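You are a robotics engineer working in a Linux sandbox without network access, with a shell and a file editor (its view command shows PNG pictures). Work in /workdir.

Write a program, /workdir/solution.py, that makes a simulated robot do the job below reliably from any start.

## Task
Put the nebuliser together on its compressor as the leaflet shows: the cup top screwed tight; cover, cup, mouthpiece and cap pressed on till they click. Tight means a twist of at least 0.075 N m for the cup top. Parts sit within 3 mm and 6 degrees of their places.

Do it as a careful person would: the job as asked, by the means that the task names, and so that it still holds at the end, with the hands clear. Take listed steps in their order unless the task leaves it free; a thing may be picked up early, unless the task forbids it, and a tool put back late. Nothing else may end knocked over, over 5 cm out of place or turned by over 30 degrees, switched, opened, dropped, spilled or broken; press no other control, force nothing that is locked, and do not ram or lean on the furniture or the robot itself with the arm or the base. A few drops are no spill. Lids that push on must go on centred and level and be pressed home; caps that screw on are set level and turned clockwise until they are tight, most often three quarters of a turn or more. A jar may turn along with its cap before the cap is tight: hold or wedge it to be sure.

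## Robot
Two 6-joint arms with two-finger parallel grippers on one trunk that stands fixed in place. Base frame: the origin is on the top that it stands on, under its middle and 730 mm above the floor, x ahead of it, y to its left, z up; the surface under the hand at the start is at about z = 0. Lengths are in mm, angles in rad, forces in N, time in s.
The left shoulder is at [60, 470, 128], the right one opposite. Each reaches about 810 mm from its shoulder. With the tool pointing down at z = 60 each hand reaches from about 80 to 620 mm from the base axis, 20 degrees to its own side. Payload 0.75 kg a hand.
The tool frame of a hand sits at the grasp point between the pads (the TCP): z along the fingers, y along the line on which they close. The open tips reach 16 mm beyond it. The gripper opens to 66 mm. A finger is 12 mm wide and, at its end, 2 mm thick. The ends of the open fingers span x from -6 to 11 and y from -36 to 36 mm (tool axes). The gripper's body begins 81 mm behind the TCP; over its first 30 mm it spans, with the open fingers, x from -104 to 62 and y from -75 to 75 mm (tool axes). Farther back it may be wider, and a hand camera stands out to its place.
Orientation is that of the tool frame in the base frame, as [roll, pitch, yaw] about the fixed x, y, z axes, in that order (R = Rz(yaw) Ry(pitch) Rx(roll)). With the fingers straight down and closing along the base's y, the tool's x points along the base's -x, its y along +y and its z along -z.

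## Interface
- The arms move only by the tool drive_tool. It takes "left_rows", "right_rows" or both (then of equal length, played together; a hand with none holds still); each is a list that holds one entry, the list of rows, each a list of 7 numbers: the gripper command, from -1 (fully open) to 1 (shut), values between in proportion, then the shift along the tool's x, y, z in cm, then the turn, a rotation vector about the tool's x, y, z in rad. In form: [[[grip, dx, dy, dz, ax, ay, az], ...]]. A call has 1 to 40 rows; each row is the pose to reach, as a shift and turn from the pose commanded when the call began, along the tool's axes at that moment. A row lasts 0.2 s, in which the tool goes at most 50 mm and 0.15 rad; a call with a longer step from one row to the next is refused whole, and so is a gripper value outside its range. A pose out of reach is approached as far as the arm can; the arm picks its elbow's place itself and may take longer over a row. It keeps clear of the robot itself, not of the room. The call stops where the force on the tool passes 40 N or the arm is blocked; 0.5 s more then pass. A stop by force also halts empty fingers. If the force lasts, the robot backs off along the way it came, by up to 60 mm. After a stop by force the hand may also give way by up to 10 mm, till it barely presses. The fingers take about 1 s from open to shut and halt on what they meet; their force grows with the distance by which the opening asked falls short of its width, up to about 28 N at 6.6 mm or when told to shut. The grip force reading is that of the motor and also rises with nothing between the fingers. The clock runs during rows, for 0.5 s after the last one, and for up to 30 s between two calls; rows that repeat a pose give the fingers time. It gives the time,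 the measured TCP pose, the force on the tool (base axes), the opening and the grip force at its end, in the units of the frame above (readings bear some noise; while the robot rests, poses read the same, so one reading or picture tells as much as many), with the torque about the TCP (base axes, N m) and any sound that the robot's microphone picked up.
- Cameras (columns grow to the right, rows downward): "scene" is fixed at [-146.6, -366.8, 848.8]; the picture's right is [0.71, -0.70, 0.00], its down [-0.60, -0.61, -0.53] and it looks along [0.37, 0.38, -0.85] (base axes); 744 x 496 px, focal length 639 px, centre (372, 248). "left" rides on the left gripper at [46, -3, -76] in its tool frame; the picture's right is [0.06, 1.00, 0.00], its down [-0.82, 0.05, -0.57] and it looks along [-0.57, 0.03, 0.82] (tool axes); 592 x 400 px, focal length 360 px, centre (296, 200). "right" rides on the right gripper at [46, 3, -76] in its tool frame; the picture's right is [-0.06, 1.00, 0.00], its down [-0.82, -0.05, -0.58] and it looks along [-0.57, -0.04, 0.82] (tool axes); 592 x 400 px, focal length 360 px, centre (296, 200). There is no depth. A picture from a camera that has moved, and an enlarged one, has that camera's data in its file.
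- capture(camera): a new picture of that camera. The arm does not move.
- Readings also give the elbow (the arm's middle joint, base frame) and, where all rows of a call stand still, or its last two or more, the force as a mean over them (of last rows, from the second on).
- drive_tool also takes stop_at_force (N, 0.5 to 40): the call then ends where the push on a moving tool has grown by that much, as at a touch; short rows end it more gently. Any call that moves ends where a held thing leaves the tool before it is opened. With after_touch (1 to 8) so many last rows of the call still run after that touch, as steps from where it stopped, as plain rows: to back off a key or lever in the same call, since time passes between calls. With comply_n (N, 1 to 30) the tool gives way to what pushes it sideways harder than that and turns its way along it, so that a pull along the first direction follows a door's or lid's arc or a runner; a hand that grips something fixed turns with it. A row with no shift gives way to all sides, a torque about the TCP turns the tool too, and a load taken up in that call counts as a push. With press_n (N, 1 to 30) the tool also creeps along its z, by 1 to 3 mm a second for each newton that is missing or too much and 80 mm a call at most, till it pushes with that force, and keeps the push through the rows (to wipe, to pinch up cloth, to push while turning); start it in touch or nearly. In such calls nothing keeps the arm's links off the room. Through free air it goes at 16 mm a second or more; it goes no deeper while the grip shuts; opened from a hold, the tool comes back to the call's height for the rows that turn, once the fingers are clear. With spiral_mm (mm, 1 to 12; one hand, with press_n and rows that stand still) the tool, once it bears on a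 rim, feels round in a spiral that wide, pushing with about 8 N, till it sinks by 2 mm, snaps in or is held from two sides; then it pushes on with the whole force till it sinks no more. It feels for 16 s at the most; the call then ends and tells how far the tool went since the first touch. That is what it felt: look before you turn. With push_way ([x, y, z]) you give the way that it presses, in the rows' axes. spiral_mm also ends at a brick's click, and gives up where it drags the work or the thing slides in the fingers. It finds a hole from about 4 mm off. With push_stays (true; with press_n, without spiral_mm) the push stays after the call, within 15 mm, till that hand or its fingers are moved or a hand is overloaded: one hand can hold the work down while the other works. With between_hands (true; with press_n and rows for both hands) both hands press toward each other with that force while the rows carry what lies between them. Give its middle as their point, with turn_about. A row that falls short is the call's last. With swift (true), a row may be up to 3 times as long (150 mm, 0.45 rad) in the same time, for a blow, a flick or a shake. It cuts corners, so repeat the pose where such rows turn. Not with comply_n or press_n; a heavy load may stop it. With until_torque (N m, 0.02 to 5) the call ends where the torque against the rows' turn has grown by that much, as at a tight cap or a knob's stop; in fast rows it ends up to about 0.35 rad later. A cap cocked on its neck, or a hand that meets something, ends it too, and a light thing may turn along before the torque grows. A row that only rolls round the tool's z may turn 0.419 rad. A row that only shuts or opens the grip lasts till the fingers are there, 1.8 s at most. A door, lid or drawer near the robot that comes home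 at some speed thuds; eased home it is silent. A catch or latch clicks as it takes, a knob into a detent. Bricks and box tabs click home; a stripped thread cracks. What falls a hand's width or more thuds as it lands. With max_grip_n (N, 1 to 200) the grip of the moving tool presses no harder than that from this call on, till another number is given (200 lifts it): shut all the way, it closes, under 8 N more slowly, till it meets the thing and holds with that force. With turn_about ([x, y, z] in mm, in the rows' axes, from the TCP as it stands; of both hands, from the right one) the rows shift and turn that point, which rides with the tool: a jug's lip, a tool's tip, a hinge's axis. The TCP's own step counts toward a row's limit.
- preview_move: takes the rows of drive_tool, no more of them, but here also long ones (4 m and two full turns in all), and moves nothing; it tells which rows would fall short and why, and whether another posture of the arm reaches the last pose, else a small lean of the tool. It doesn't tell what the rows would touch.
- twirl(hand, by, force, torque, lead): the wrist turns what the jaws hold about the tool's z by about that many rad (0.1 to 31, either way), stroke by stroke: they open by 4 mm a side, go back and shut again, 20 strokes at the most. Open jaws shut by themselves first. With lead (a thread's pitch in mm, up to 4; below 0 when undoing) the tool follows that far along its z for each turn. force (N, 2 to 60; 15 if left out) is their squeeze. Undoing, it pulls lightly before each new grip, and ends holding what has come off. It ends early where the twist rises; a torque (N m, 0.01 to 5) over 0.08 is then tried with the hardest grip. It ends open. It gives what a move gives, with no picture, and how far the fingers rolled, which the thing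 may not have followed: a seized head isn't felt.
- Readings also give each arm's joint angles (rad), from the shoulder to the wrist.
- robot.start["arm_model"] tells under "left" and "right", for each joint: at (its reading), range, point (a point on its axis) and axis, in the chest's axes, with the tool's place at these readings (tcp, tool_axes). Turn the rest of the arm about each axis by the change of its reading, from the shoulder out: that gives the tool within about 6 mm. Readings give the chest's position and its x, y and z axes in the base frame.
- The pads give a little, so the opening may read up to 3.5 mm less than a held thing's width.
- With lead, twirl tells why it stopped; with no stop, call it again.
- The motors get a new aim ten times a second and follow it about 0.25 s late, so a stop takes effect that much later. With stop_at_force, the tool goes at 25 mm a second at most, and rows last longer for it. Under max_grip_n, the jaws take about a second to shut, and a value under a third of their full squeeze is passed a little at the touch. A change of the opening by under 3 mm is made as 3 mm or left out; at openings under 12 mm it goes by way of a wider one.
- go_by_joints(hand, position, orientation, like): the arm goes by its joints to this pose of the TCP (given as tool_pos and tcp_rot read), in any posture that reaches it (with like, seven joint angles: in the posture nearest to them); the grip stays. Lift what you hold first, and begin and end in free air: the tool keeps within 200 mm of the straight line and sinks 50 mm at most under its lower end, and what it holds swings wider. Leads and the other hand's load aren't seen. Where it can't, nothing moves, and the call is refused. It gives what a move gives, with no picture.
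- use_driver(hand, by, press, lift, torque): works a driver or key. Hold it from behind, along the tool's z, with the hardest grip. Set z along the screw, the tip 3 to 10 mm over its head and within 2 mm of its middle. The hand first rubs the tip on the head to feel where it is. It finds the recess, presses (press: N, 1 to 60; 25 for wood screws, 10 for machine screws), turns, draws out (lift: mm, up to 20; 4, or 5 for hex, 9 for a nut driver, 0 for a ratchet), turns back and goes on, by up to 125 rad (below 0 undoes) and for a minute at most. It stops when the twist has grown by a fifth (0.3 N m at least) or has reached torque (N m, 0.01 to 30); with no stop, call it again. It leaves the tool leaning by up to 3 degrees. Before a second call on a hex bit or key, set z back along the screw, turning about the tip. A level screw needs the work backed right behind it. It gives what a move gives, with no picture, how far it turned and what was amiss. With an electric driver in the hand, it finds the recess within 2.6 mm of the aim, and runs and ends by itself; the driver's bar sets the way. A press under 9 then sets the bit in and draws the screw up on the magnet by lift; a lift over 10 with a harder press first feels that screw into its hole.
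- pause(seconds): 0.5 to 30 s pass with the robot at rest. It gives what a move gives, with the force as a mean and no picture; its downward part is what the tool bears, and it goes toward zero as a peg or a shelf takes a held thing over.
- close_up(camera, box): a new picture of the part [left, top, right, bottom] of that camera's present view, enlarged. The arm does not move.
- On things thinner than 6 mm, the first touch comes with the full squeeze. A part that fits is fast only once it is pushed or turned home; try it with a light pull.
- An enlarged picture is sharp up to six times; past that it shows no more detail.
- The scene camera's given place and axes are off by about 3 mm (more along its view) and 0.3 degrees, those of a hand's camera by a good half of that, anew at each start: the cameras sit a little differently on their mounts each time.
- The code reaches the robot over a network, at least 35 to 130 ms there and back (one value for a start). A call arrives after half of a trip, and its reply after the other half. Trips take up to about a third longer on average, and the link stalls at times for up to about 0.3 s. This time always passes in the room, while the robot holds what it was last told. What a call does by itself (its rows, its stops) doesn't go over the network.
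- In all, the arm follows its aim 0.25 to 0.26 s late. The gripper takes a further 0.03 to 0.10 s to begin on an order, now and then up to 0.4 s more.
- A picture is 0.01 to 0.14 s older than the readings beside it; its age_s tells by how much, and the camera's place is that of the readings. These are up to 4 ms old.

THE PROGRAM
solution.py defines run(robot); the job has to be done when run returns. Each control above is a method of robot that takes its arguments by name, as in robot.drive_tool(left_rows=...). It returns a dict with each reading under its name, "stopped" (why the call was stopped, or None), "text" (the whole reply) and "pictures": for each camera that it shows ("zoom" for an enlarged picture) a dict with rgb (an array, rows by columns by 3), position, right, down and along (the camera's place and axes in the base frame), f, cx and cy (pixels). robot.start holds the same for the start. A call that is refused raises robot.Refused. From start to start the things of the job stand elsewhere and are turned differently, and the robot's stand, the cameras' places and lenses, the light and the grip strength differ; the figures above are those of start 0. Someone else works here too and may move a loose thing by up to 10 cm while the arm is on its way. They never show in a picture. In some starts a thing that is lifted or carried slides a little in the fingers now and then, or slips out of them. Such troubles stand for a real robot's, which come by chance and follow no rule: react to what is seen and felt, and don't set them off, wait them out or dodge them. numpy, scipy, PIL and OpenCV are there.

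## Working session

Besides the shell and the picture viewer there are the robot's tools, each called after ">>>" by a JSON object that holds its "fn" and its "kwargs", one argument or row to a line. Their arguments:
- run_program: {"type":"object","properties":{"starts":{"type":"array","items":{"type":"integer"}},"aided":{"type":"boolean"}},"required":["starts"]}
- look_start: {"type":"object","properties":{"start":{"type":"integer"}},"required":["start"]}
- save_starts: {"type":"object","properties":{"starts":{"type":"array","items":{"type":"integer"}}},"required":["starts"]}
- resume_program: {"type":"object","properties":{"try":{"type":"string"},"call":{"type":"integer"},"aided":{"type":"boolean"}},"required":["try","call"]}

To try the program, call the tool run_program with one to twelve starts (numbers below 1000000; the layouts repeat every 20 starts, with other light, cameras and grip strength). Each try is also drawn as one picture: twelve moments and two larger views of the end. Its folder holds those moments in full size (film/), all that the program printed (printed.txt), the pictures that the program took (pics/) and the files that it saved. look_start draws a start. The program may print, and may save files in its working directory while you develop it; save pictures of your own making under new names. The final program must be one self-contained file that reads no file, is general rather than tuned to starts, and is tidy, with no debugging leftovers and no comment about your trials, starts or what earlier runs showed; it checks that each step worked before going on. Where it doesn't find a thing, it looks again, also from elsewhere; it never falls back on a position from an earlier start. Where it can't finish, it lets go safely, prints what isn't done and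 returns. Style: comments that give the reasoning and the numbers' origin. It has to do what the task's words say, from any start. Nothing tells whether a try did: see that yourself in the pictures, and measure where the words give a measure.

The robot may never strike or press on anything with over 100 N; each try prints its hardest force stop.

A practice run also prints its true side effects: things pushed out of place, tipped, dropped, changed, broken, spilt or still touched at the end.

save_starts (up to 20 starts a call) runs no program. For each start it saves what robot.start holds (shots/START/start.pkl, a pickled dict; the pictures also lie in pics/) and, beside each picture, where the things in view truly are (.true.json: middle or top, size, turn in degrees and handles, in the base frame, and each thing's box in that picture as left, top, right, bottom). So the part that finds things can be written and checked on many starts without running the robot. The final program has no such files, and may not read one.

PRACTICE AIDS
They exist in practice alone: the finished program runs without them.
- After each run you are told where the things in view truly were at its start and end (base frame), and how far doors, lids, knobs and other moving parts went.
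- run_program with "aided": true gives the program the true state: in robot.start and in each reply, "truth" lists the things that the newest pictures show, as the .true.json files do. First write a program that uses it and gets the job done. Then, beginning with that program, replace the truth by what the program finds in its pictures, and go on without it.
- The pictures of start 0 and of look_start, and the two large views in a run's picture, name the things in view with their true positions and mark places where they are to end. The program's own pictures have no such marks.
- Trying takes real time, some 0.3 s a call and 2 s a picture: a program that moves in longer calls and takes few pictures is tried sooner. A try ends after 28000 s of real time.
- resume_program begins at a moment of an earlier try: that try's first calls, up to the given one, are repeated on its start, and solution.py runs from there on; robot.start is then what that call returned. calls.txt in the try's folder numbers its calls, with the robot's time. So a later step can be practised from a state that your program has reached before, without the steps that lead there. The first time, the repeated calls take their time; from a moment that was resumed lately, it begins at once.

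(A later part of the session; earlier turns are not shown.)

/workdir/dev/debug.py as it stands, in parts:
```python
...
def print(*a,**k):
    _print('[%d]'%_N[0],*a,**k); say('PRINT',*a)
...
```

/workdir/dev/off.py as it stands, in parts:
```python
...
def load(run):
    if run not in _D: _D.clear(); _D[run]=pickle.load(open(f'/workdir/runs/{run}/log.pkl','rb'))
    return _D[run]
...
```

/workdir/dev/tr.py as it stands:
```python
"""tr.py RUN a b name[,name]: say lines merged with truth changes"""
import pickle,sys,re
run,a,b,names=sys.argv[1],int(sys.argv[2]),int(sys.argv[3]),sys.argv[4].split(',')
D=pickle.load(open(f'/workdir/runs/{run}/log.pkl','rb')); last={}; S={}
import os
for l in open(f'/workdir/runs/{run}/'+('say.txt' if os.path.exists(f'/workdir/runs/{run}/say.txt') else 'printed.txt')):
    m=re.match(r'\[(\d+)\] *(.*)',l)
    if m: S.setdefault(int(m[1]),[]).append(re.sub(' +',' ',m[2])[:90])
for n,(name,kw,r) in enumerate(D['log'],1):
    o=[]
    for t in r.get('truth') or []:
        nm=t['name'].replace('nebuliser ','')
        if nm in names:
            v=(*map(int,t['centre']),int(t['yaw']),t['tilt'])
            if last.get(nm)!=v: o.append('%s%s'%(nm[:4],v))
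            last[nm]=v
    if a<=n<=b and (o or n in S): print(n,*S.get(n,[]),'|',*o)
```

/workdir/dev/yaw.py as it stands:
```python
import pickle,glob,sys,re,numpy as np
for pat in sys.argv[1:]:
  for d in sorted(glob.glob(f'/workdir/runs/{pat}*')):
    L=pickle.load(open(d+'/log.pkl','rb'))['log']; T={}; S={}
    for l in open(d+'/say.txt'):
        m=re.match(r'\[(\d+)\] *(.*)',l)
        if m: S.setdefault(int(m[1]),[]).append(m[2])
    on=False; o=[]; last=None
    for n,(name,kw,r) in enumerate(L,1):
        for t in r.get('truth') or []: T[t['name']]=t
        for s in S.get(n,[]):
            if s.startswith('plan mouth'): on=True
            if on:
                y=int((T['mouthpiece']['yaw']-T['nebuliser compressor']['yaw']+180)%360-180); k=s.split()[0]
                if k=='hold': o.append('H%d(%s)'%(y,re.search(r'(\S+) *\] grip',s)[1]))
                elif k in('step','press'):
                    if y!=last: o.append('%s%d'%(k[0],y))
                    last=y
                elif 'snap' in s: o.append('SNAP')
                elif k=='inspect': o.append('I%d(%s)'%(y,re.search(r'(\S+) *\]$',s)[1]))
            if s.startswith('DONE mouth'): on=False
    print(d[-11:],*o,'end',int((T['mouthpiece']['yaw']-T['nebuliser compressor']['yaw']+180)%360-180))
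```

View /workdir/pics/m.png

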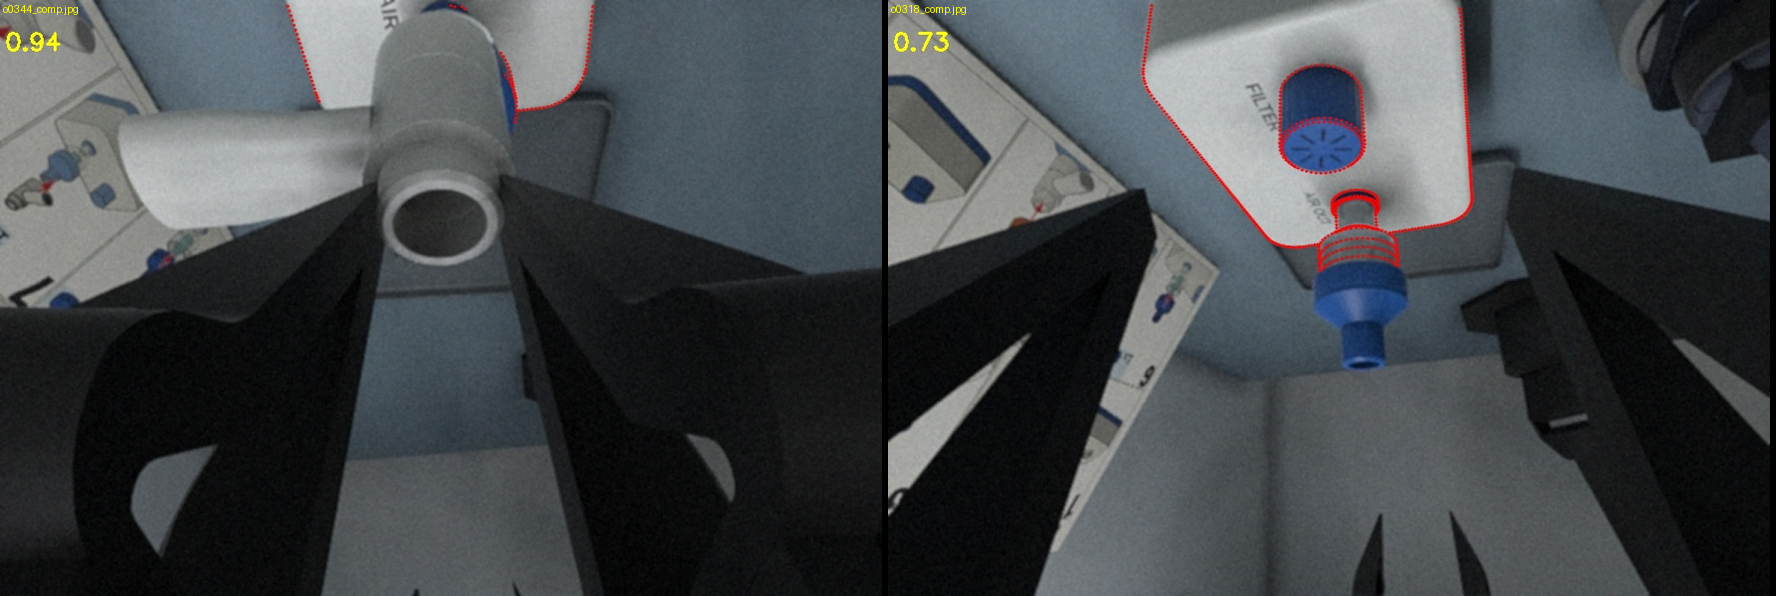

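>>> {"fn": "run_program", "kwargs": {
  "starts": [46,28,52,53,54,55,56,57,58,59,60,63],
  "aided": true
}}

```text
start 46: the program ran to its end; ended at 729 s after 506 calls; force stops 0; side effects: none; picture: runs/026_start46/film.png
truly, at the start (base frame, mm): nebuliser compressor middle [174.0, -75.0, 49.0], turned 170.0 degrees; air filter middle [200.0, 152.0, 15.0], turned -86.0 degrees; baffle middle [295.0, 244.0, 29.0], turned -86.0 degrees; filter cover middle [199.0, 236.0, 18.0], turned -86.0 degrees; nebuliser cup middle [298.0, 164.0, 32.0], turned -86.0 degrees; cup top middle [328.0, -287.0, 27.0], turned -97.0 degrees; mouthpiece middle [278.0, -365.0, 29.0], turned -97.0 degrees; valve cap middle [226.0, -265.0, 12.0], turned -93.0 degrees; nebuliser leaflet middle [496.0, 32.0, 133.0], turned -93.0 degrees; filter tray middle [249.0, 198.0, 7.0], turned -86.0 degrees; mouthpiece tray middle [275.0, -320.0, 7.0], turned -97.0 degrees
truly, at the end (base frame, mm): nebuliser compressor middle [174.0, -75.0, 49.0], turned 170.0 degrees; baffle middle [135.0, -69.0, 134.0], turned -124.0 degrees; filter cover middle [218.0, -88.0, 94.0], turned -101.0 degrees; nebuliser cup middle [135.0, -69.0, 112.0], turned -117.0 degrees; cup top middle [135.0, -69.0, 151.0], turned 156.0 degrees; mouthpiece middle [138.0, -47.0, 181.0], turned 170.0 degrees; valve cap middle [135.0, -69.0, 204.0], turned -64.0 degrees; mouthpiece tray middle [275.0, -320.0, 7.0], turned -97.0 degrees; filter tray middle [249.0, 198.0, 7.0], turned -86.0 degrees; nebuliser leaflet middle [496.0, 32.0, 133.0], turned -93.0 degrees
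[506] The nebuliser is put together.
[506] cpu 75 wall 890

start 28: the program ran to its end; ended at 584 s after 422 calls; force stops 0; side effects: none; picture: runs/026_start28/film.png
truly, at the start (base frame, mm): nebuliser compressor middle [213.0, -18.0, 49.0], turned -130.0 degrees; air filter middle [249.0, 174.0, 15.0], turned -83.0 degrees; baffle middle [337.0, 272.0, 29.0], turned -83.0 degrees; filter cover middle [242.0, 258.0, 18.0], turned -83.0 degrees; nebuliser cup middle [345.0, 192.0, 32.0], turned -83.0 degrees; cup top middle [351.0, -234.0, 27.0], turned -93.0 degrees; mouthpiece middle [307.0, -316.0, 29.0], turned -93.0 degrees; valve cap middle [247.0, -220.0, 12.0], turned -89.0 degrees; filter tray middle [295.0, 222.0, 7.0], turned -83.0 degrees; nebuliser leaflet middle [545.0, 7.0, 133.0], turned -88.0 degrees; mouthpiece tray middle [301.0, -272.0, 7.0], turned -93.0 degrees
truly, at the end (base frame, mm): nebuliser compressor middle [212.0, -19.0, 49.0], turned -129.0 degrees; baffle middle [187.0, -50.0, 134.0], turned -133.0 degrees; filter cover middle [244.0, 13.0, 94.0], turned -104.0 degrees; nebuliser cup middle [187.0, -50.0, 112.0], turned -104.0 degrees; cup top middle [187.0, -50.0, 151.0], turned 150.0 degrees; mouthpiece middle [170.0, -36.0, 181.0], turned -129.0 degrees; valve cap middle [187.0, -50.0, 204.0], turned -69.0 degrees; mouthpiece tray middle [301.0, -272.0, 7.0], turned -93.0 degrees; filter tray middle [295.0, 223.0, 7.0], turned -83.0 degrees
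[422] The nebuliser is put together.
[422] cpu 55 wall 734

start 52: the program ran to its end; ended at 649 s after 479 calls; force stops 0; side effects: none; picture: runs/026_start52/film.png
truly, at the start (base frame, mm): nebuliser compressor middle [206.0, 2.0, 49.0], turned -109.0 degrees; air filter middle [140.0, 194.0, 15.0], turned -90.0 degrees; baffle middle [240.0, 280.0, 29.0], turned -90.0 degrees; filter cover middle [144.0, 278.0, 18.0], turned -90.0 degrees; nebuliser cup middle [238.0, 200.0, 32.0], turned -90.0 degrees; cup top middle [242.0, -189.0, 27.0], turned -81.0 degrees; mouthpiece middle [216.0, -279.0, 29.0], turned -81.0 degrees; valve cap middle [137.0, -198.0, 12.0], turned -76.0 degrees; nebuliser leaflet middle [465.0, 14.0, 133.0], turned -95.0 degrees; filter tray middle [192.0, 236.0, 7.0], turned -90.0 degrees; mouthpiece tray middle [201.0, -237.0, 7.0], turned -81.0 degrees
truly, at the end (base frame, mm): nebuliser compressor middle [206.0, 2.0, 49.0], turned -109.0 degrees; baffle middle [194.0, -36.0, 134.0], turned -118.0 degrees; filter cover middle [225.0, 43.0, 94.0], turned -86.0 degrees; nebuliser cup middle [193.0, -36.0, 112.0], turned -109.0 degrees; cup top middle [193.0, -36.0, 151.0], turned 115.0 degrees; mouthpiece middle [173.0, -30.0, 181.0], turned -107.0 degrees; valve cap middle [193.0, -36.0, 204.0], turned -77.0 degrees; mouthpiece tray middle [201.0, -236.0, 7.0], turned -81.0 degrees; filter tray middle [192.0, 235.0, 7.0], turned -90.0 degrees; nebuliser leaflet middle [465.0, 14.0, 133.0], turned -95.0 degrees
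[479] The nebuliser is put together.
[479] cpu 57 wall 827

start 53: the program ran to its end; ended at 759 s after 569 calls; force stops 1, the hardest at 40 N; side effects: none; picture: runs/026_start53/film.png
truly, at the start (base frame, mm): nebuliser compressor middle [161.0, -63.0, 49.0], turned -66.0 degrees; air filter middle [187.0, 175.0, 15.0], turned -97.0 degrees; baffle middle [297.0, 247.0, 29.0], turned -97.0 degrees; filter cover middle [202.0, 258.0, 18.0], turned -97.0 degrees; nebuliser cup middle [285.0, 168.0, 32.0], turned -97.0 degrees; cup top middle [295.0, -262.0, 27.0], turned -77.0 degrees; mouthpiece middle [276.0, -353.0, 29.0], turned -77.0 degrees; valve cap middle [192.0, -278.0, 12.0], turned -72.0 degrees; nebuliser leaflet middle [517.0, -111.0, 133.0], turned -94.0 degrees; filter tray middle [244.0, 210.0, 7.0], turned -97.0 degrees; mouthpiece tray middle [257.0, -312.0, 7.0], turned -77.0 degrees
truly, at the end (base frame, mm): nebuliser compressor middle [161.0, -63.0, 49.0], turned -66.0 degrees; baffle middle [177.0, -100.0, 134.0], turned -133.0 degrees; filter cover middle [147.0, -20.0, 94.0], turned -120.0 degrees; nebuliser cup middle [177.0, -100.0, 112.0], turned -124.0 degrees; cup top middle [177.0, -100.0, 151.0], turned 164.0 degrees; mouthpiece middle [157.0, -109.0, 181.0], turned -65.0 degrees; valve cap middle [192.0, -278.0, 12.0], turned -72.0 degrees; mouthpiece tray middle [258.0, -311.0, 7.0], turned -77.0 degrees; filter tray middle [244.0, 210.0, 7.0], turned -97.0 degrees; nebuliser leaflet middle [517.0, -111.0, 133.0], turned -94.0 degrees
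[461] With the mouthpiece: it is on its seat, but not fast
[490] With the mouthpiece: it is on its seat, but not fast
[517] With the mouthpiece: it is on its seat, but not fast
[543] With the mouthpiece: it is on its seat, but not fast
[567] With the mouthpiece: it is on its seat, but not fast
[569] Not done: mouthpiece, valve cap
[569] cpu 77 wall 978

start 54: the program ran to its end; ended at 818 s after 553 calls; force stops 0; side effects: none; picture: runs/026_start54/film.png
truly, at the start (base frame, mm): nebuliser compressor middle [304.0, -12.0, 49.0], turned 114.0 degrees; air filter middle [238.0, 166.0, 15.0], turned -88.0 degrees; baffle middle [336.0, 255.0, 29.0], turned -88.0 degrees; filter cover middle [240.0, 250.0, 18.0], turned -88.0 degrees; nebuliser cup middle [336.0, 175.0, 32.0], turned -88.0 degrees; cup top middle [346.0, -227.0, 27.0], turned -87.0 degrees; mouthpiece middle [310.0, -313.0, 29.0], turned -87.0 degrees; valve cap middle [241.0, -223.0, 12.0], turned -83.0 degrees; filter tray middle [289.0, 209.0, 7.0], turned -88.0 degrees; mouthpiece tray middle [300.0, -269.0, 7.0], turned -87.0 degrees; nebuliser leaflet middle [542.0, 20.0, 133.0], turned -95.0 degrees
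truly, at the end (base frame, mm): nebuliser compressor middle [305.0, 4.0, 49.0], turned 122.0 degrees; filter cover middle [325.0, -37.0, 94.0], turned -95.0 degrees; nebuliser cup middle [284.0, 38.0, 112.0], turned -98.0 degrees; cup top middle [284.0, 38.0, 151.0], turned 121.0 degrees; mouthpiece middle [303.0, 49.0, 181.0], turned 121.0 degrees; valve cap middle [284.0, 38.0, 204.0], turned -40.0 degrees; mouthpiece tray middle [296.0, -276.0, 7.0], turned -88.0 degrees; filter tray middle [289.0, 209.0, 7.0], turned -88.0 degrees
[413] With the mouthpiece: the fingers closed to 2 mm on the mouthpiece
[553] The nebuliser is put together.
[553] cpu 63 wall 920

start 55: the program ran to its end; ended at 622 s after 461 calls; force stops 0; side effects: none; picture: runs/026_start55/film.png
truly, at the start (base frame, mm): nebuliser compressor middle [257.0, -16.0, 49.0], turned -143.0 degrees; air filter middle [252.0, 188.0, 15.0], turned -90.0 degrees; baffle middle [353.0, 274.0, 29.0], turned -90.0 degrees; filter cover middle [257.0, 272.0, 18.0], turned -90.0 degrees; nebuliser cup middle [350.0, 194.0, 32.0], turned -90.0 degrees; cup top middle [355.0, -234.0, 27.0], turned -78.0 degrees; mouthpiece middle [333.0, -325.0, 29.0], turned -78.0 degrees; valve cap middle [251.0, -248.0, 12.0], turned -74.0 degrees; filter tray middle [304.0, 230.0, 7.0], turned -90.0 degrees; nebuliser leaflet middle [559.0, -114.0, 133.0], turned -91.0 degrees; mouthpiece tray middle [316.0, -283.0, 7.0], turned -78.0 degrees
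truly, at the end (base frame, mm): nebuliser compressor middle [256.0, -16.0, 49.0], turned -142.0 degrees; baffle middle [225.0, -41.0, 134.0], turned -138.0 degrees; filter cover middle [294.0, 8.0, 94.0], turned -107.0 degrees; nebuliser cup middle [224.0, -40.0, 112.0], turned -118.0 degrees; cup top middle [224.0, -40.0, 151.0], turned 163.0 degrees; mouthpiece middle [211.0, -23.0, 181.0], turned -142.0 degrees; valve cap middle [224.0, -40.0, 204.0], turned -55.0 degrees; mouthpiece tray middle [316.0, -283.0, 7.0], turned -78.0 degrees; filter tray middle [305.0, 230.0, 7.0], turned -90.0 degrees; nebuliser leaflet middle [559.0, -114.0, 133.0], turned -91.0 degrees
[461] The nebuliser is put together.
[461] cpu 50 wall 772

start 56: the program ran to its end; ended at 662 s after 460 calls; force stops 1, the hardest at 40 N; side effects: none; picture: runs/026_start56/film.png
truly, at the start (base frame, mm): nebuliser compressor middle [306.0, -23.0, 49.0], turned -54.0 degrees; air filter middle [238.0, 171.0, 15.0], turned -96.0 degrees; baffle middle [346.0, 246.0, 29.0], turned -96.0 degrees; filter cover middle [250.0, 254.0, 18.0], turned -96.0 degrees; nebuliser cup middle [336.0, 167.0, 32.0], turned -96.0 degrees; cup top middle [345.0, -219.0, 27.0], turned -89.0 degrees; mouthpiece middle [307.0, -304.0, 29.0], turned -89.0 degrees; valve cap middle [241.0, -213.0, 12.0], turned -85.0 degrees; nebuliser leaflet middle [550.0, -70.0, 133.0], turned -98.0 degrees; filter tray middle [294.0, 207.0, 7.0], turned -96.0 degrees; mouthpiece tray middle [298.0, -260.0, 7.0], turned -89.0 degrees
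truly, at the end (base frame, mm): nebuliser compressor middle [308.0, -29.0, 49.0], turned -59.0 degrees; baffle middle [328.0, -63.0, 134.0], turned -125.0 degrees; filter cover middle [289.0, 12.0, 94.0], turned -115.0 degrees; nebuliser cup middle [328.0, -63.0, 112.0], turned -115.0 degrees; cup top middle [328.0, -63.0, 151.0], turned 101.0 degrees; mouthpiece middle [310.0, -74.0, 181.0], turned -59.0 degrees; valve cap middle [328.0, -63.0, 204.0], turned -82.0 degrees; mouthpiece tray middle [298.0, -261.0, 7.0], turned -89.0 degrees; filter tray middle [294.0, 207.0, 7.0], turned -96.0 degrees; nebuliser leaflet middle [550.0, -70.0, 133.0], turned -98.0 degrees
[186] With the cup: it is on its seat, but not fast
[460] The nebuliser is put together.
[460] cpu 50 wall 837

start 57: the program ran to its end; ended at 675 s after 480 calls; force stops 0; side effects: none; picture: runs/026_start57/film.png
truly, at the start (base frame, mm): nebuliser compressor middle [217.0, -52.0, 49.0], turned 18.0 degrees; air filter middle [219.0, 138.0, 15.0], turned -76.0 degrees; baffle middle [295.0, 246.0, 29.0], turned -76.0 degrees; filter cover middle [202.0, 220.0, 18.0], turned -76.0 degrees; nebuliser cup middle [313.0, 168.0, 32.0], turned -76.0 degrees; cup top middle [336.0, -284.0, 27.0], turned -88.0 degrees; mouthpiece middle [299.0, -370.0, 29.0], turned -88.0 degrees; valve cap middle [231.0, -280.0, 12.0], turned -84.0 degrees; nebuliser leaflet middle [522.0, 0.0, 133.0], turned -90.0 degrees; filter tray middle [259.0, 191.0, 7.0], turned -76.0 degrees; mouthpiece tray middle [289.0, -326.0, 7.0], turned -88.0 degrees
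truly, at the end (base frame, mm): nebuliser compressor middle [221.0, -54.0, 49.0], turned 15.0 degrees; baffle middle [260.0, -44.0, 134.0], turned -105.0 degrees; filter cover middle [176.0, -61.0, 94.0], turned -97.0 degrees; nebuliser cup middle [260.0, -44.0, 112.0], turned -85.0 degrees; cup top middle [260.0, -44.0, 151.0], turned 150.0 degrees; mouthpiece middle [265.0, -65.0, 181.0], turned 14.0 degrees; valve cap middle [259.0, -44.0, 204.0], turned -69.0 degrees; mouthpiece tray middle [288.0, -327.0, 7.0], turned -88.0 degrees; filter tray middle [259.0, 191.0, 7.0], turned -76.0 degrees
[480] The nebuliser is put together.
[480] cpu 65 wall 848

start 58: the program ran to its end; ended at 691 s after 496 calls; force stops 0; side effects: none; picture: runs/026_start58/film.png
truly, at the start (base frame, mm): nebuliser compressor middle [313.0, -75.0, 49.0], turned -99.0 degrees; air filter middle [313.0, 175.0, 15.0], turned -95.0 degrees; baffle middle [420.0, 252.0, 29.0], turned -95.0 degrees; filter cover middle [324.0, 258.0, 18.0], turned -95.0 degrees; nebuliser cup middle [411.0, 173.0, 32.0], turned -95.0 degrees; cup top middle [371.0, -255.0, 27.0], turned -94.0 degrees; mouthpiece middle [325.0, -336.0, 29.0], turned -94.0 degrees; valve cap middle [268.0, -239.0, 12.0], turned -90.0 degrees; filter tray middle [368.0, 212.0, 7.0], turned -95.0 degrees; mouthpiece tray middle [320.0, -291.0, 7.0], turned -94.0 degrees; nebuliser leaflet middle [609.0, -12.0, 133.0], turned -87.0 degrees
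truly, at the end (base frame, mm): nebuliser compressor middle [313.0, -75.0, 49.0], turned -99.0 degrees; baffle middle [307.0, -114.0, 134.0], turned -101.0 degrees; filter cover middle [325.0, -31.0, 94.0], turned -117.0 degrees; nebuliser cup middle [307.0, -114.0, 112.0], turned -106.0 degrees; cup top middle [307.0, -114.0, 151.0], turned 104.0 degrees; mouthpiece middle [285.0, -111.0, 181.0], turned -100.0 degrees; valve cap middle [307.0, -114.0, 204.0], turned -82.0 degrees; mouthpiece tray middle [320.0, -291.0, 7.0], turned -94.0 degrees; filter tray middle [368.0, 213.0, 7.0], turned -95.0 degrees
[496] The nebuliser is put together.
[496] cpu 58 wall 812

start 59: the program ran to its end; ended at 720 s after 537 calls; force stops 0; side effects: none; picture: runs/026_start59/film.png
truly, at the start (base frame, mm): nebuliser compressor middle [265.0, -99.0, 49.0], turned 1.0 degrees; air filter middle [289.0, 110.0, 15.0], turned -86.0 degrees; baffle middle [383.0, 202.0, 29.0], turned -86.0 degrees; nebuliser cup middle [386.0, 122.0, 32.0], turned -86.0 degrees; cup top middle [348.0, -243.0, 27.0], turned -91.0 degrees; mouthpiece middle [306.0, -326.0, 29.0], turned -91.0 degrees; valve cap middle [244.0, -232.0, 12.0], turned -87.0 degrees; filter tray middle [338.0, 156.0, 7.0], turned -86.0 degrees; nebuliser leaflet middle [560.0, -38.0, 133.0], turned -90.0 degrees; mouthpiece tray middle [299.0, -282.0, 7.0], turned -91.0 degrees
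truly, at the end (base frame, mm): nebuliser compressor middle [266.0, -100.0, 49.0], turned 1.0 degrees; baffle middle [306.0, -100.0, 134.0], turned -98.0 degrees; filter cover middle [221.0, -96.0, 94.0], turned -112.0 degrees; nebuliser cup middle [306.0, -100.0, 112.0], turned -113.0 degrees; cup top middle [306.0, -100.0, 151.0], turned 136.0 degrees; mouthpiece middle [307.0, -121.0, 181.0], turned 1.0 degrees; valve cap middle [306.0, -100.0, 204.0], turned -83.0 degrees; mouthpiece tray middle [299.0, -282.0, 7.0], turned -91.0 degrees; filter tray middle [336.0, 156.0, 7.0], turned -86.0 degrees
[224] With the cup: it is on its seat, but not fast
[537] The nebuliser is put together.
[537] cpu 60 wall 868

start 60: the program ran to its end; ended at 601 s after 442 calls; force stops 0; side effects: none; picture: runs/026_start60/film.png
truly, at the start (base frame, mm): nebuliser compressor middle [207.0, -10.0, 49.0], turned -5.0 degrees; air filter middle [243.0, 144.0, 15.0], turned -87.0 degrees; baffle middle [338.0, 235.0, 29.0], turned -87.0 degrees; filter cover middle [242.0, 228.0, 18.0], turned -87.0 degrees; nebuliser cup middle [340.0, 155.0, 32.0], turned -87.0 degrees; cup top middle [297.0, -217.0, 27.0], turned -110.0 degrees; mouthpiece middle [231.0, -282.0, 29.0], turned -110.0 degrees; valve cap middle [201.0, -174.0, 12.0], turned -105.0 degrees; filter tray middle [292.0, 188.0, 7.0], turned -87.0 degrees; nebuliser leaflet middle [518.0, -62.0, 133.0], turned -89.0 degrees; mouthpiece tray middle [238.0, -238.0, 7.0], turned -110.0 degrees
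truly, at the end (base frame, mm): nebuliser compressor middle [208.0, -12.0, 49.0], turned -7.0 degrees; baffle middle [248.0, -17.0, 134.0], turned -107.0 degrees; filter cover middle [164.0, -2.0, 94.0], turned -113.0 degrees; nebuliser cup middle [248.0, -17.0, 112.0], turned -98.0 degrees; cup top middle [248.0, -17.0, 151.0], turned 59.0 degrees; mouthpiece middle [244.0, -38.0, 181.0], turned -9.0 degrees; valve cap middle [247.0, -17.0, 204.0], turned -102.0 degrees; mouthpiece tray middle [238.0, -239.0, 7.0], turned -110.0 degrees; filter tray middle [292.0, 189.0, 7.0], turned -87.0 degrees; nebuliser leaflet middle [518.0, -62.0, 133.0], turned -89.0 degrees
[442] The nebuliser is put together.
[442] cpu 55 wall 751

start 63: the program ran to its end; ended at 650 s after 493 calls; force stops 0; side effects: none; picture: runs/026_start63/film.png
truly, at the start (base frame, mm): nebuliser compressor middle [161.0, -5.0, 49.0], turned -119.0 degrees; air filter middle [136.0, 178.0, 15.0], turned -90.0 degrees; baffle middle [236.0, 264.0, 29.0], turned -90.0 degrees; filter cover middle [140.0, 262.0, 18.0], turned -90.0 degrees; nebuliser cup middle [234.0, 184.0, 32.0], turned -90.0 degrees; cup top middle [222.0, -182.0, 27.0], turned -90.0 degrees; mouthpiece middle [182.0, -267.0, 29.0], turned -90.0 degrees; valve cap middle [117.0, -174.0, 12.0], turned -85.0 degrees; nebuliser leaflet middle [437.0, 61.0, 133.0], turned -97.0 degrees; filter tray middle [188.0, 220.0, 7.0], turned -90.0 degrees; mouthpiece tray middle [174.0, -223.0, 7.0], turned -90.0 degrees
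truly, at the end (base frame, mm): nebuliser compressor middle [161.0, -5.0, 49.0], turned -119.0 degrees; baffle middle [141.0, -41.0, 134.0], turned -121.0 degrees; filter cover middle [187.0, 32.0, 94.0], turned -92.0 degrees; nebuliser cup middle [141.0, -40.0, 112.0], turned -121.0 degrees; cup top middle [141.0, -40.0, 151.0], turned 112.0 degrees; mouthpiece middle [122.0, -31.0, 182.0], turned -117.0 degrees; valve cap middle [141.0, -41.0, 204.0], turned -86.0 degrees; filter tray middle [188.0, 220.0, 7.0], turned -90.0 degrees; mouthpiece tray middle [174.0, -222.0, 7.0], turned -90.0 degrees; nebuliser leaflet middle [437.0, 61.0, 133.0], turned -97.0 degrees
[493] The nebuliser is put together.
[493] cpu 61 wall 812
```

```bash
cd /workdir; python3 dev/yaw.py 026;  python3 dev/tr.py 026_start53 375 462 mouthpiece | cut -c1-200
```

```text
026_start28 H1(0.52) s0 SNAP I0(0.29) end 0
026_start46 H0(-0.74) s1 s0 p1 p0 SNAP I0(-0.04) end 0
026_start52 H-10(-10.13) s0 s1 s0 s-1 s0 s1 p2 p3 p2 p1 SNAP p2 I2(2.09) end 2
026_start53 H-1(-0.19) s0 s1 s0 p1 p0 I1(1.32) p1 I1(1.39) I1(1.61) I1(1.46) I1(1.55) end 1
026_start54 H-1(0.38) s-1 s-2 p0 p1 p0 SNAP I-2(-1.8) end -1
026_start55 H-1(-0.22) s0 p-1 p0 SNAP I0(-0.11) end 0
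026_start56 H1(1.59) s0 s1 s0 p1 p0 SNAP I0(0.19) end 0
026_start57 H-2(-1.04) s-1 s0 s-1 s-2 s-1 SNAP I-1(-0.84) end -1
026_start58 H0(-0.03) s0 SNAP p-1 I-1(-0.66) end -1
026_start59 H-1(-0.58) s-1 s0 s-1 s0 s-1 s0 p-1 SNAP p0 I0(0.61) end 0
026_start60 H0(3.54) s-4 p-3 p-1 p0 SNAP I-2(-2.14) end -2
026_start63 H1(0.36) s0 s1 p0 SNAP I2(1.51) end 2
375 | mout(158, -108, 223, -67, 0)
376 | mout(157, -109, 221, -67, 0)
377 track 0.9 0.9 0.52 0.15 219 |
378 | mout(158, -109, 214, -67, 1)
379 hold 0.9 [ 0.36 0.38 0.11 0.15 0.17 -0.19] grip point [ 2.59 -0.1 14.06] 20.6 | mout(158, -109, 213, -67, 1)
380 | mout(156, -109, 209, -66, 0)
381 step [-0.27 0.06 25.78] 0.35 [ 4.1 10.5 4.3] | mout(157, -108, 207, -66, 1)
382 step [-0.61 0.34 24.08] 0.47 [ 3.5 10.6 3.5] | mout(157, -108, 206, -66, 1)
383 step [-0.48 0.4 22.08] 0.47 [ 3.5 11.6 4.2] | mout(157, -108, 204, -66, 1)
384 step [-0.62 0.35 19.98] 0.47 [ 4.2 10.4 5. ] | mout(157, -108, 201, -66, 1)
385 step [-0.67 0.26 17.68] 0.47 [ 3.6 11.7 4.1] | mout(157, -108, 199, -66, 1)
386 step [-0.45 0.27 15.58] 0.47 [ 3.4 10.3 3.5] | mout(157, -108, 197, -66, 1)
387 step [-0.18 0.16 14.08] 0.47 [3. 9.8 4.4] | mout(157, -108, 196, -66, 1)
388 step [-0.15 0.28 12.67] 0.58 [ 3.8 11.7 5.6] | mout(157, -108, 194, -66, 1)
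389 step [-0.32 0.52 12.17] 0.76 [2.8 9.1 6.4] |
390 step [-0.84 0.88 11.97] 0.88 [2.4 6.6 8.4] | mout(157, -108, 194, -66, 0)
391 step [-1.01 1.24 10.96] 1.16 [3.6 7.3 9.1] | mout(157, -108, 193, -66, 0)
392 step [-1.05 1.27 6.2 ] 0.18 [-2. -9.6 -1. ] | mout(157, -108, 188, -65, 1)
393 step [-0.99 1.26 5.43] 0.28 [ -1.9 -10.2 -0.1] | mout(157, -108, 188, -66, 2)
394 roll 0.92 0.6 |
395 step [-0.9 1.12 5.35] 0.4 [-0.7 -2.6 3.3] |
396 roll 0.91 0.02 |
397 step [-0.69 0.85 5.16] 0.61 [-1.7 -4.3 1.5] |
398 roll 0.9 0.04 |
399 step [ 0.46 -0.22 4.7 ] 0.12 [ 4.4 11.4 9.3] | mout(157, -109, 186, -66, 1)
400 roll 0.87 0.67 lowered 4.7 |
401 press [-0.01 -0.5 -0.21] [ 3.4 9.3 10.9] | mout(157, -109, 186, -66, 2)
402 roll 0.87 0.23 |
403 press [-0.1 -1.4 -0.5] [ 2.9 9.4 12.8] | mout(157, -110, 185, -65, 3)
404 roll 0.87 0.43 |
405 press [-0.2 -1.59 -0.72] [ 2.5 6.8 16.3] | mout(157, -110, 185, -66, 3)
406 roll 0.86 0.02 |
407 press [-0.38 -1.49 -0.7 ] [ 2. 2.1 12.3] | mout(157, -110, 185, -66, 4)
408 roll 0.87 0.09 |
409 press [-0.18 -1.09 -1.51] [ 2.5 4.5 17.5] | mout(157, -109, 185, -66, 3)
410 roll 0.87 0.21 |
411 press [-0.39 -0.68 -2.62] [ 0.6 0.7 16.5] | mout(157, -109, 183, -66, 2)
412 roll 0.9 0.31 |
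413 press [-0.19 -0.68 -4.12] [ 2.3 2.4 17.8] | mout(157, -109, 182, -66, 2)
414 roll 0.91 -0.01 |
415 press [-0.09 -0.68 -5.22] [-0.3 -1.1 17.6] | mout(157, -109, 181, -66, 2)
416 roll 0.89 -0.01 |
417 press [ 0.11 -0.17 -5.43] [ 2.1 5.1 26.9] | mout(157, -109, 181, -66, 1)
418 roll 0.87 0.3 |
419 press [ 0.11 -0.17 -5.43] [ 0.2 2.7 26. ] |
420 roll 0.89 0.03 |
421 press [ 0.01 -0.17 -5.42] [ 2.1 1. 25.9] |
422 roll 0.9 0.02 |
423 press [ 0.01 -0.17 -5.52] [ 1.2 1.1 26.8] |
424 roll 0.9 0.03 |
425 press [ 0.11 -0.17 -5.53] [ 2.2 2.8 28.5] |
426 roll 0.89 -0.0 |
427 press [ 0.11 -0.27 -5.53] [ 0.6 -0.3 26.3] |
428 roll 0.89 0.01 |
429 press [ 0.11 -0.27 -5.53] [ 3.5 6.7 33.9] |
430 roll 0.9 0.01 |
431 end [ 0.67 -0.04 -0.63] False | mout(157, -110, 181, -65, 2)
433 | mout(157, -109, 181, -65, 1)
437 track 0.78 0.78 0.42 0.09 421 |
438 inspect mouthpiece 0.84 [-0.75 -0.11 -0.26] [0.77 1.3 1.32] |
446 | mout(157, -110, 181, -65, 1)
447 press [0.1 0.1 0. ] [-2. -5.8 13.7] | mout(157, -109, 181, -65, 1)
448 press [0.01 0.2 0.01] [-0.7 -2. 16.8] |
449 press [0. 0.1 0.01] [ 0.9 0.9 20. ] | mout(157, -110, 181, -65, 1)
450 press [0. 0.1 0. ] [-0.7 -1.4 17.9] |
451 press [ 0. 0.1 -0.09] [-1.8 -5.8 16.9] |
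452 press [ 0. 0.1 -0.09] [ 0.6 4.4 26. ] |
453 press [ 0. 0.1 -0.09] [-1.2 -2.9 21.4] |
454 press [ 0. 0.1 -0.09] [ 1.1 4.7 29.2] |
455 press [ 0. 0.1 -0.09] [-0.6 -3. 24.8] |
456 press [-0.1 -0. -0.09] [-1.1 -2.3 25.8] |
457 press [-0.1 -0. -0.08] [-0.7 -0.2 29.6] |
458 press [-0.1 -0. -0.08] [-0.9 0.3 31.3] |
459 press [-0.1 -0. -0.08] [ 0.7 7.2 38.4] |
460 | mout(157, -109, 181, -65, 1)
461 PRINT With the mouthpiece: it is on its seat, but not fast |
```

```bash
cd /workdir && python3 dev/tr.py 026_start54 325 445 mouthpiece,compressor | cut -c1-180
```

```text
328 | comp(301, -10, 51, 113, 2)
329 !! drive_tool ['stopped in row 10 (left hand): the held thing left the tool; the commanded | comp(300, -7, 55, 113, 5)
330 twist -18.99 stroke 5.24 0.0 24.2 [ -7.84 -15.77 12.1 ] [16.14 1.18 0.4 ] [ 4.4 -8.6 1.7] | comp(301, -7, 54, 113, 4)
331 | comp(307, 4, 50, 123, 0)
332 | comp(307, 4, 49, 123, 0)
347 !! drive_tool ['stopped in row 8 (left hand): the torque grew by the amount asked; the com |
348 twist -17.99 stroke 5.24 0.0 30.0 [-5.34 14.16 10.26] [-5.56 -3.94 -0.01] [ 0.9 -2.6 1.8] |
349 | comp(306, 4, 49, 123, 0)
350 | comp(306, 4, 49, 122, 0)
361 !! drive_tool ['stopped in row 3 (left hand): the torque grew by the amount asked; the com |
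362 twist -7.01 stroke 5.24 0.0 41.0 [-2.74 6.61 6.53] [-0.61 -1.31 0.11] [-2.3 2.6 -1.5] |
372 cal 0.93 [0.36 0.36] |
374 cal 0.9 [0.2 0.68 0.65] |
376 cal 0.81 [1.64 0.9 0.92 2.01] |
378 cal 0.88 [0.88 0.61 0.92 2.67 2.5 ] |
380 cal 0.88 [0.67 0.82 0.94 3.07 1.71 1.5 ] |
382 cal 0.88 [0.76 0.9 1.09 3.11 1.78 1.55 0.86] errors [-0.07 -0.18 -0.02 -0.02 -1.89 -3.33 0.16 0.01 0.27] [0.39 0.15 0.07] [312.99 4.25  |
384 track 0.92 0.93 0.31 0.24 323 |
385 inspect cup top 0.94 [-0.42 -0.08 0.03] [ 0.09 -0.1 0.89] DONE cup top |
390 cal 0.85 [0.43 0.43] |
392 cal 0.86 [0.38 0.73 0.36] |
394 cal 0.77 [0.42 0.62 0.83 0.8 ] |
396 cal 0.76 [0.59 0.56 0.97 0.61 0.8 ] |
398 cal 0.77 [0.5 0.56 0.85 0.75 0.93 1.34] |
400 cal 0.84 [0.57 0.43 0.8 0.77 0.98 1.46 0.88] errors [-0. 0.12 -0.42 1.33 -0.37 -1.08 -0.07 0.32 -0.15] [ 0.2 -0.35 -0.41] [304.34 7.21  plan mouthpiece -113.09 96.45 28.0 |
405 spot mouthpiece [ 332.02 -309.25 3.14] -78.3 0.81 |
410 at grasp 0.86 [0.36 1.06 0.21] |
411 | mout(310, -312, 29, -87, 0)
412 gap 0.0 | mout(302, -325, 29, -86, 8)
413 PRINT With the mouthpiece: the fingers closed to 2 mm on the mouthpiece | mout(305, -321, 29, -90, 0)
419 spot mouthpiece [ 328.7 -317.58 1.84] -89.2 0.78 plan mouthpiece -115.51 96.45 28.0 |
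424 spot mouthpiece [ 326.88 -318.2 3.2 ] -79.78 0.77 |
431 at grasp 0.88 [0.28 0.34 0.21] |
433 gap 20.9 | mout(303, -321, 29, -90, 2)
434 | mout(307, -318, 53, -89, 2)
435 | mout(309, -316, 221, -89, 2)
436 | mout(303, -236, 222, -16, 27)
437 | mout(318, -70, 216, 100, 14)
438 | mout(316, -26, 222, 121, 2)
439 track 0.98 0.98 0.31 0.51 85 |
440 | mout(309, 48, 218, 121, 2)
441 | mout(307, 49, 214, 121, 2)
442 hold 0.87 [ 1.11 0.05 0.42 -0.39 1.68 0.38] grip point [ 2.75 -0.5 15.37] 20.9 |
443 | mout(302, 50, 211, 121, 0)
444 step [ 1.99 1.3 28.34] 0.1 [ 8.5 16.8 6.5] | mout(302, 50, 210, 121, 0)
445 step [ 0.92 0.54 27.25] 0.1 [ 6.3 11.5 4.5] | mout(302, 49, 209, 121, 0)
```

```bash
cd /workdir && python3 dev/tr.py 026_start54 285 332 "cup top,compressor" | cut -c1-180; python3 - <<'E'
import pickle,numpy as np
L=pickle.load(open('runs/026_start54/log.pkl','rb'))['log']
for n in range(305,332):
    name,kw,r=L[n-1]
    if 'left_tool_pos' in r: print(n,len(kw.get('left_rows',[[]])[0]),np.round(kw.get('left_rows',[[[0]]])[0][-1],2),r['left_tool_pos'],r['left_force'],r['left_finger_gap'],r['left_joint angles'][4:],r['stopped'])
E
grep '!!' runs/026_start53/say.txt | cut -c1-150
```

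```text
286 | cup (287, 24, 156, -68, 0)
292 track 0.93 0.92 0.69 0.19 380 |
293 inspect cup top 0.97 [-0.49 -0.02 4.52] [ 0.12 -0.01 -0.17] |
300 | cup (287, 24, 156, -67, 0)
301 | cup (287, 25, 156, -67, 0)
302 | cup (287, 25, 155, -113, 0)
303 | cup (287, 25, 155, -159, 0)
304 | cup (287, 25, 155, 155, 0)
305 | cup (287, 25, 154, 107, 0)
306 | cup (287, 25, 154, 60, 0)
307 | comp(303, -11, 49, 114, 0) cup (287, 26, 154, 14, 0)
308 stroke 5.24 0.0 47.5 [-1.04 -0.9 12.16] [-0.3 0.61 -0.01] [-4.3 7.5 -2.5] | comp(302, -11, 49, 113, 0) cup (286, 26, 153, -11, 0)
321 | cup (286, 25, 153, -11, 0)
323 | cup (286, 25, 153, -57, 0)
324 | cup (286, 25, 153, -104, 0)
325 | cup (286, 25, 152, -150, 0)
326 | cup (286, 26, 152, 164, 0)
327 | cup (286, 25, 151, 118, 0)
328 | comp(301, -10, 51, 113, 2) cup (284, 30, 152, 112, 2)
329 !! drive_tool ['stopped in row 10 (left hand): the held thing left the tool; the commanded | comp(300, -7, 55, 113, 5) cup (281, 38, 153, 112, 5)
330 twist -18.99 stroke 5.24 0.0 24.2 [ -7.84 -15.77 12.1 ] [16.14 1.18 0.4 ] [ 4.4 -8.6 1.7] | comp(301, -7, 54, 113, 4) cup (281, 37, 153, 113, 5)
331 | comp(307, 4, 50, 123, 0) cup (285, 38, 152, 122, 1)
332 | comp(307, 4, 49, 123, 0) cup (285, 37, 151, 123, 0)
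305 20 [ 1.    0.   -0.01 -0.    0.   -0.    0.8 ] [290.1, 31.4, 155.6] [5.6, -11.7, 3.3] 47.7 [0.003, 1.59, -0.52] None
306 20 [ 1.    0.   -0.01 -0.    0.   -0.    0.8 ] [291.1, 31.5, 155.7] [-4.0, 6.4, -1.1] 47.7 [0.002, 1.587, -1.318] None
307 20 [ 1.    0.   -0.01 -0.    0.   -0.    0.8 ] [291.1, 31.2, 155.7] [-1.1, 1.7, -0.4] 47.6 [0.002, 1.585, -2.117] None
308 10 [ 1.  -0.  -0.   0.   0.  -0.   0.4] [290.0, 31.1, 155.8] [-4.3, 7.5, -2.5] 47.5 [0.003, 1.588, -2.515] None
309 1 [ 1.    0.05  0.05 -0.66 -0.01  0.01  0.  ] [289.9, 31.2, 155.7] [-0.1, -0.3, -0.8] 47.5 [0.003, 1.588, -2.52] None
310 3 [-1.  0.  0.  0. -0.  0.  0.] [289.9, 31.1, 155.7] [0.0, -0.1, -4.7] 65.9 [0.003, 1.588, -2.52] None
311 3 [-1.   -0.01  0.13 -1.35 -0.    0.   -0.  ] [290.1, 31.3, 171.2] [-2.4, 3.8, -5.3] 65.9 [0.003, 1.639, -2.52] None
312 20 [-1.    0.09  0.01  0.48  0.01 -0.   -1.14] [290.8, 30.7, 172.7] [-1.6, 1.7, -1.7] 65.9 [0.0, 1.641, -1.386] None
313 20 [-1.    0.02  0.11  0.62  0.    0.02 -2.27] [291.0, 30.3, 169.4] [-6.7, 12.8, -4.4] 65.9 [0.002, 1.642, 0.883] None
314 20 [-1.   -0.04 -0.01  0.06 -0.   -0.   -1.66] [291.4, 30.0, 169.4] [-6.4, 13.5, -3.3] 65.9 [0.0, 1.639, 2.545] None
315 7 [-1.    0.   -0.    0.   -0.   -0.   -0.12] [291.7, 29.9, 169.9] [-5.1, 10.5, -2.7] 65.9 [0.002, 1.646, 2.667] None
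316 4 [-1.   -0.23  0.11  0.81 -0.   -0.   -0.  ] [291.4, 30.5, 157.8] [2.8, -5.7, 2.0] 65.9 [0.002, 1.611, 2.672] None
317 1 [-1.    0.   -0.    0.18  0.   -0.   -0.  ] [291.3, 30.7, 157.4] [4.2, -6.9, 3.6] 65.9 [0.002, 1.611, 2.672] None
318 1 [-1.    0.01 -0.01  0.15  0.    0.   -0.  ] [291.0, 30.6, 156.5] [4.4, -9.3, 4.0] 65.9 [0.002, 1.607, 2.676] None
319 1 [-1.    0.   -0.03  0.09  0.    0.    0.  ] [291.0, 30.5, 156.0] [4.6, -9.1, 3.9] 65.9 [0.002, 1.604, 2.679] None
320 3 [-0.64  0.   -0.    0.   -0.    0.   -0.  ] [290.9, 30.8, 155.3] [0.0, -0.7, -0.6] 54.0 [0.002, 1.602, 2.679] None
321 3 [ 1.  0. -0.  0. -0.  0. -0.] [289.8, 30.0, 155.3] [0.4, -1.4, 1.9] 47.7 [0.002, 1.6, 2.679] None
322 1 [ 1.   -0.05  0.02  0.53 -0.01 -0.01  0.  ] [289.8, 29.9, 155.3] [3.4, -6.2, 7.0] 47.7 [0.0, 1.599, 2.679] None
323 20 [ 1.    0.   -0.01 -0.    0.   -0.    0.8 ] [288.7, 30.2, 154.2] [-6.7, 10.8, -0.3] 47.6 [-0.002, 1.593, 1.883] None
324 20 [ 1.    0.   -0.01 -0.    0.   -0.    0.8 ] [288.6, 30.9, 152.8] [-1.6, 1.7, 2.7] 47.5 [0.0, 1.595, 1.086] None
325 20 [ 1.    0.   -0.01 -0.    0.   -0.    0.8 ] [288.8, 31.4, 152.4] [-0.5, -0.1, 0.1] 47.5 [0.0, 1.597, 0.284] None
326 20 [ 1.    0.   -0.01 -0.    0.   -0.    0.8 ] [289.4, 31.7, 152.1] [1.6, -5.0, 3.3] 47.5 [-0.003, 1.597, -0.513] None
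327 20 [ 1.    0.   -0.01 -0.    0.   -0.    0.8 ] [289.9, 31.5, 151.8] [2.5, -4.8, 5.0] 47.3 [-0.002, 1.604, -1.302] None
328 20 [ 1.    0.   -0.01 -0.    0.   -0.    0.8 ] [303.1, 34.1, 152.8] [9.0, -10.5, 5.9] 41.3 [-0.012, 1.587, -2.1] None
329 10 [ 1.  -0.  -0.   0.   0.  -0.   0.4] [304.8, 32.2, 155.3] [0.4, 0.9, -2.6] 26.7 [-0.009, 1.578, -2.461] stopped in row 10 (left hand): the held thing left the tool; the commanded pose is now the measured one
330 4 [ 1.   -0.   -0.    0.    0.   -0.    0.02] [305.8, 31.0, 155.5] [4.4, -8.6, 1.7] 24.2 [-0.009, 1.571, -2.482] None
331 1 [ 1.    0.09  0.04 -0.67 -0.01  0.01 -0.  ] [310.4, 33.2, 156.5] [2.8, -1.6, -5.5] 12.0 [-0.009, 1.573, -2.487] None
[117]    !! drive_tool ['heard: snap']
[199]    !! drive_tool ['heard: snap']
[331]    !! drive_tool ['stopped in row 14 (right hand): the torque grew by the amount asked; the commanded pose is now the measured one']
[489]    !! drive_tool ['stopped in row 1 (right hand): the force on the tool passed its limit at 40 N (the readings are from after the stop); the com
```

```bash
cd /workdir && cat > dev/scr.py <<'E'
import pickle,numpy as np,glob,sys
for pat in sys.argv[1:]:
 for d in sorted(glob.glob(f'/workdir/runs/{pat}*')):
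    L=pickle.load(open(d+'/log.pkl','rb'))['log']; o=[]; prev=None
    for n,(name,kw,r) in enumerate(L):
        if 'until_torque' in kw or (prev and prev['stopped']):
            s='left' if 'left_rows' in kw else 'right'; p=L[n-1][2]
            T={t['name']:t for t in r.get('truth') or []}
            if not prev: o.append('|'); p0=np.array(p[s+'_tool_pos'])
            o.append('%d'%round(100*r[s+'_wrist_torque'][2])+('*' if r['stopped'] else '')+('(g%.0f d%.0f)'%(r[s+'_finger_gap'],np.linalg.norm((r[s+'_tool_pos']-p0)[:2])) if r['stopped'] or r[s+'_finger_gap']<46.5 or np.linalg.norm((r[s+'_tool_pos']-p0)[:2])>4 else ''))
        prev=r if 'until_torque' in kw else None
    print(d[-2:],*o)
E
python3 dev/scr.py 025 026
```

```text
40 | 8 2 6 1(g48 d5) 2(g48 d6) 4(g48 d6) 4(g48 d6) | 3 8(g48 d4) 2 3(g48 d4) 9 -21*(g48 d4) 6(g48 d4)
41 | 5 4 3 4 5 -2 1 | 4 5 0 2 11 -13*(g47 d1) 6
42 | 3 5 0 6 5 2 3 | 4 6 1 2 10 -16*(g47 d1) 7
43 | -1 0 9 3 | 1 6 8 4 | 5 4 4 13 | 0*(g47 d0) 18
44 | 3 3 -2 4 6 1 -2 | 3 4 5 6 14 -2*(g45 d12) 19(g44 d12)
45 | 8 7 3 6 3 5 3 | 7 5 5 3 11 -4*(g47 d8) 13(g47 d8)
46 | 0 6 7 3 | 3 5 9 10 | 1 4 9 16 | -15*(g48 d0) 6
47 | 9 5 9 6 -1 7 4 | 6 3 8 14 12 -13*(g47 d0) 5
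48 | 3 -2 4 7 2 4 -1 | 5 3 2 3 12 -20*(g47 d2) 1
49 | 8 0 6 1 5 6 5 | 1 5 8 9 17 -14*(g47 d1) 10
50 | 4 1 8 4 1 3 4 | 3 2 3 0 10 -2*(g48 d1) 16
51 | 6 1 2 0 11 7 | 4 0 1 1 10 13 | 5*(g47 d1) 13
28 | 5 6 8 3 1 7 5 | 5 4 8 5 11 -17*(g47 d1) 4
46 | 0 1 9 8 | 3 10 9 8 | 5 12 11 17 | -7*(g48 d0) 11
52 | 5 0 0 5 2 5 2 | 3 2 3 2 6 -2*(g47 d1) 14
53 | 4 4 2 2 0 0 2 | 7 1 1 0 8 0*(g47 d3) 15
54 | 3 5 6 5 6 6 6 | 5 1 5 5 18 19(g41 d14) 3*(g27 d15) 4(g24 d16) | -5*(g32 d6) -4(g30 d7) | -4*(g41 d1) 16(g41 d1)
55 | 7 3 6 5 6 6 5 | 6 5 3 6 11 -11*(g47 d3) 13
56 | 10 2 7 2 6 5 2 | 2 4(g47 d4) 6(g47 d5) 5(g47 d5) 15(g47 d5) -1*(g44 d10) 29(g44 d10)
57 | 3 6 6(g48 d6) 5(g48 d7) 5(g48 d7) 6(g48 d7) 1(g48 d7) | 4 6 9 8(g47 d4) 2 -15*(g47 d3) 5
58 | 4 0 2 6 3 4 -1 | 4 6 5 7 9 -2*(g47 d1) 17
59 | 7 2 1 8(g47 d5) 5(g47 d5) 2(g47 d5) 5(g47 d4) | 6 3 3 5 16 -18*(g47 d1) 1
60 | 3 -2 3 5 5 3 4 | 7 5 5 5 13 -14*(g48 d4) 4
63 | 2 1 10 9 | -1 5 9(g49 d4) 5(g49 d4) | 5 9 9 19 | -15*(g48 d0) 5
```

```bash
cd /workdir && python3 - <<'E'
import pickle,numpy as np,glob
P=[]
for d in sorted(glob.glob('/workdir/runs/02[356]_*')):
    L=pickle.load(open(d+'/log.pkl','rb'))['log']; prev=None; Q=[]; T={}
    for n,(name,kw,r) in enumerate(L):
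        T.update({t['name']:t for t in r.get('truth') or []})
        if 'until_torque' in kw:
            s='left' if 'left_rows' in kw else 'right'
            if not prev: q0=L[n-1][2][s+'_joint angles'][6]; cum=0
            cum+=kw[s+'_rows'][0][-1][6]
            Q.append((T['cup top']['yaw']-T['nebuliser compressor']['yaw'],1000*(cum-(q0-r[s+'_joint angles'][6])),100*r[s+'_wrist_torque'][2],bool(r['stopped']),int(d[-2:])))
        prev=r if 'until_torque' in kw else None
    Q=np.array(Q); Q[:,0]=np.unwrap(Q[:,0],period=360); Q[:,0]-=Q[-1,0]; P+=list(Q[Q[:,3]==0])
P=np.array(P); P=P[np.argsort(P[:,0])]
for p in P[P[:,0]<75]: print('%d:%.0f/%.0f'%tuple(p[:3]),end='  ')
print()
for a,b in ((75,120),(120,200),(200,600)):
    x=P[(P[:,0]>=a)&(P[:,0]<b)]; print(a,b,len(x),x[:,1:3].mean(0),x[:,1:3].std(0),x[:,1:3].max(0))
E
```

```text
-1:21/19  1:6266/17  1:6264/16  2:6273/19  3:6264/19  5:19/18  9:7984/15  9:7981/13  9:7980/17  9:7983/12  10:7983/16  10:7990/9  10:7983/13  11:7986/13  11:7983/13  12:7980/15  12:7986/11  12:7990/11  12:7991/12  12:7979/17  13:7983/10  13:7977/16  13:7985/11  13:7978/14  13:7985/9  14:6269/13  15:7990/8  15:7990/6  15:7990/12  15:7985/10  18:7989/11  19:7988/10  20:7995/9  22:7991/7  22:9084/13  25:9084/5  31:7988/2  41:4871/11  41:4871/9  43:4861/9  43:4875/9  51:8066/10  51:8/5  54:6399/3  54:6395/0  54:8067/5  54:6391/9  54:6397/2  55:6400/7  55:4867/4  55:6392/6  56:6394/5  56:6398/5  56:6397/3  56:6389/5  57:6387/5  57:6392/7  58:6394/0  58:6394/3  58:6393/6  58:6394/14  58:6392/2  58:6396/3  58:6395/7  60:6398/3  60:6391/5  60:6403/0  61:6394/2  63:6397/6  65:6398/7  65:6394/2  67:6390/6  
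75 120 36 [4.58839939e+03 3.83333333e+00] [1069.52480796    3.16666667] [6481.99569325   12.        ]
120 200 68 [2744.57529897    4.14705882] [1400.85097169    2.61929888] [6289.99076964   10.        ]
200 600 257 [5.59483376e+03 3.94552529e+00] [3.13795206e+03 2.96492948e+00] [10401.18429274    11.        ]
```

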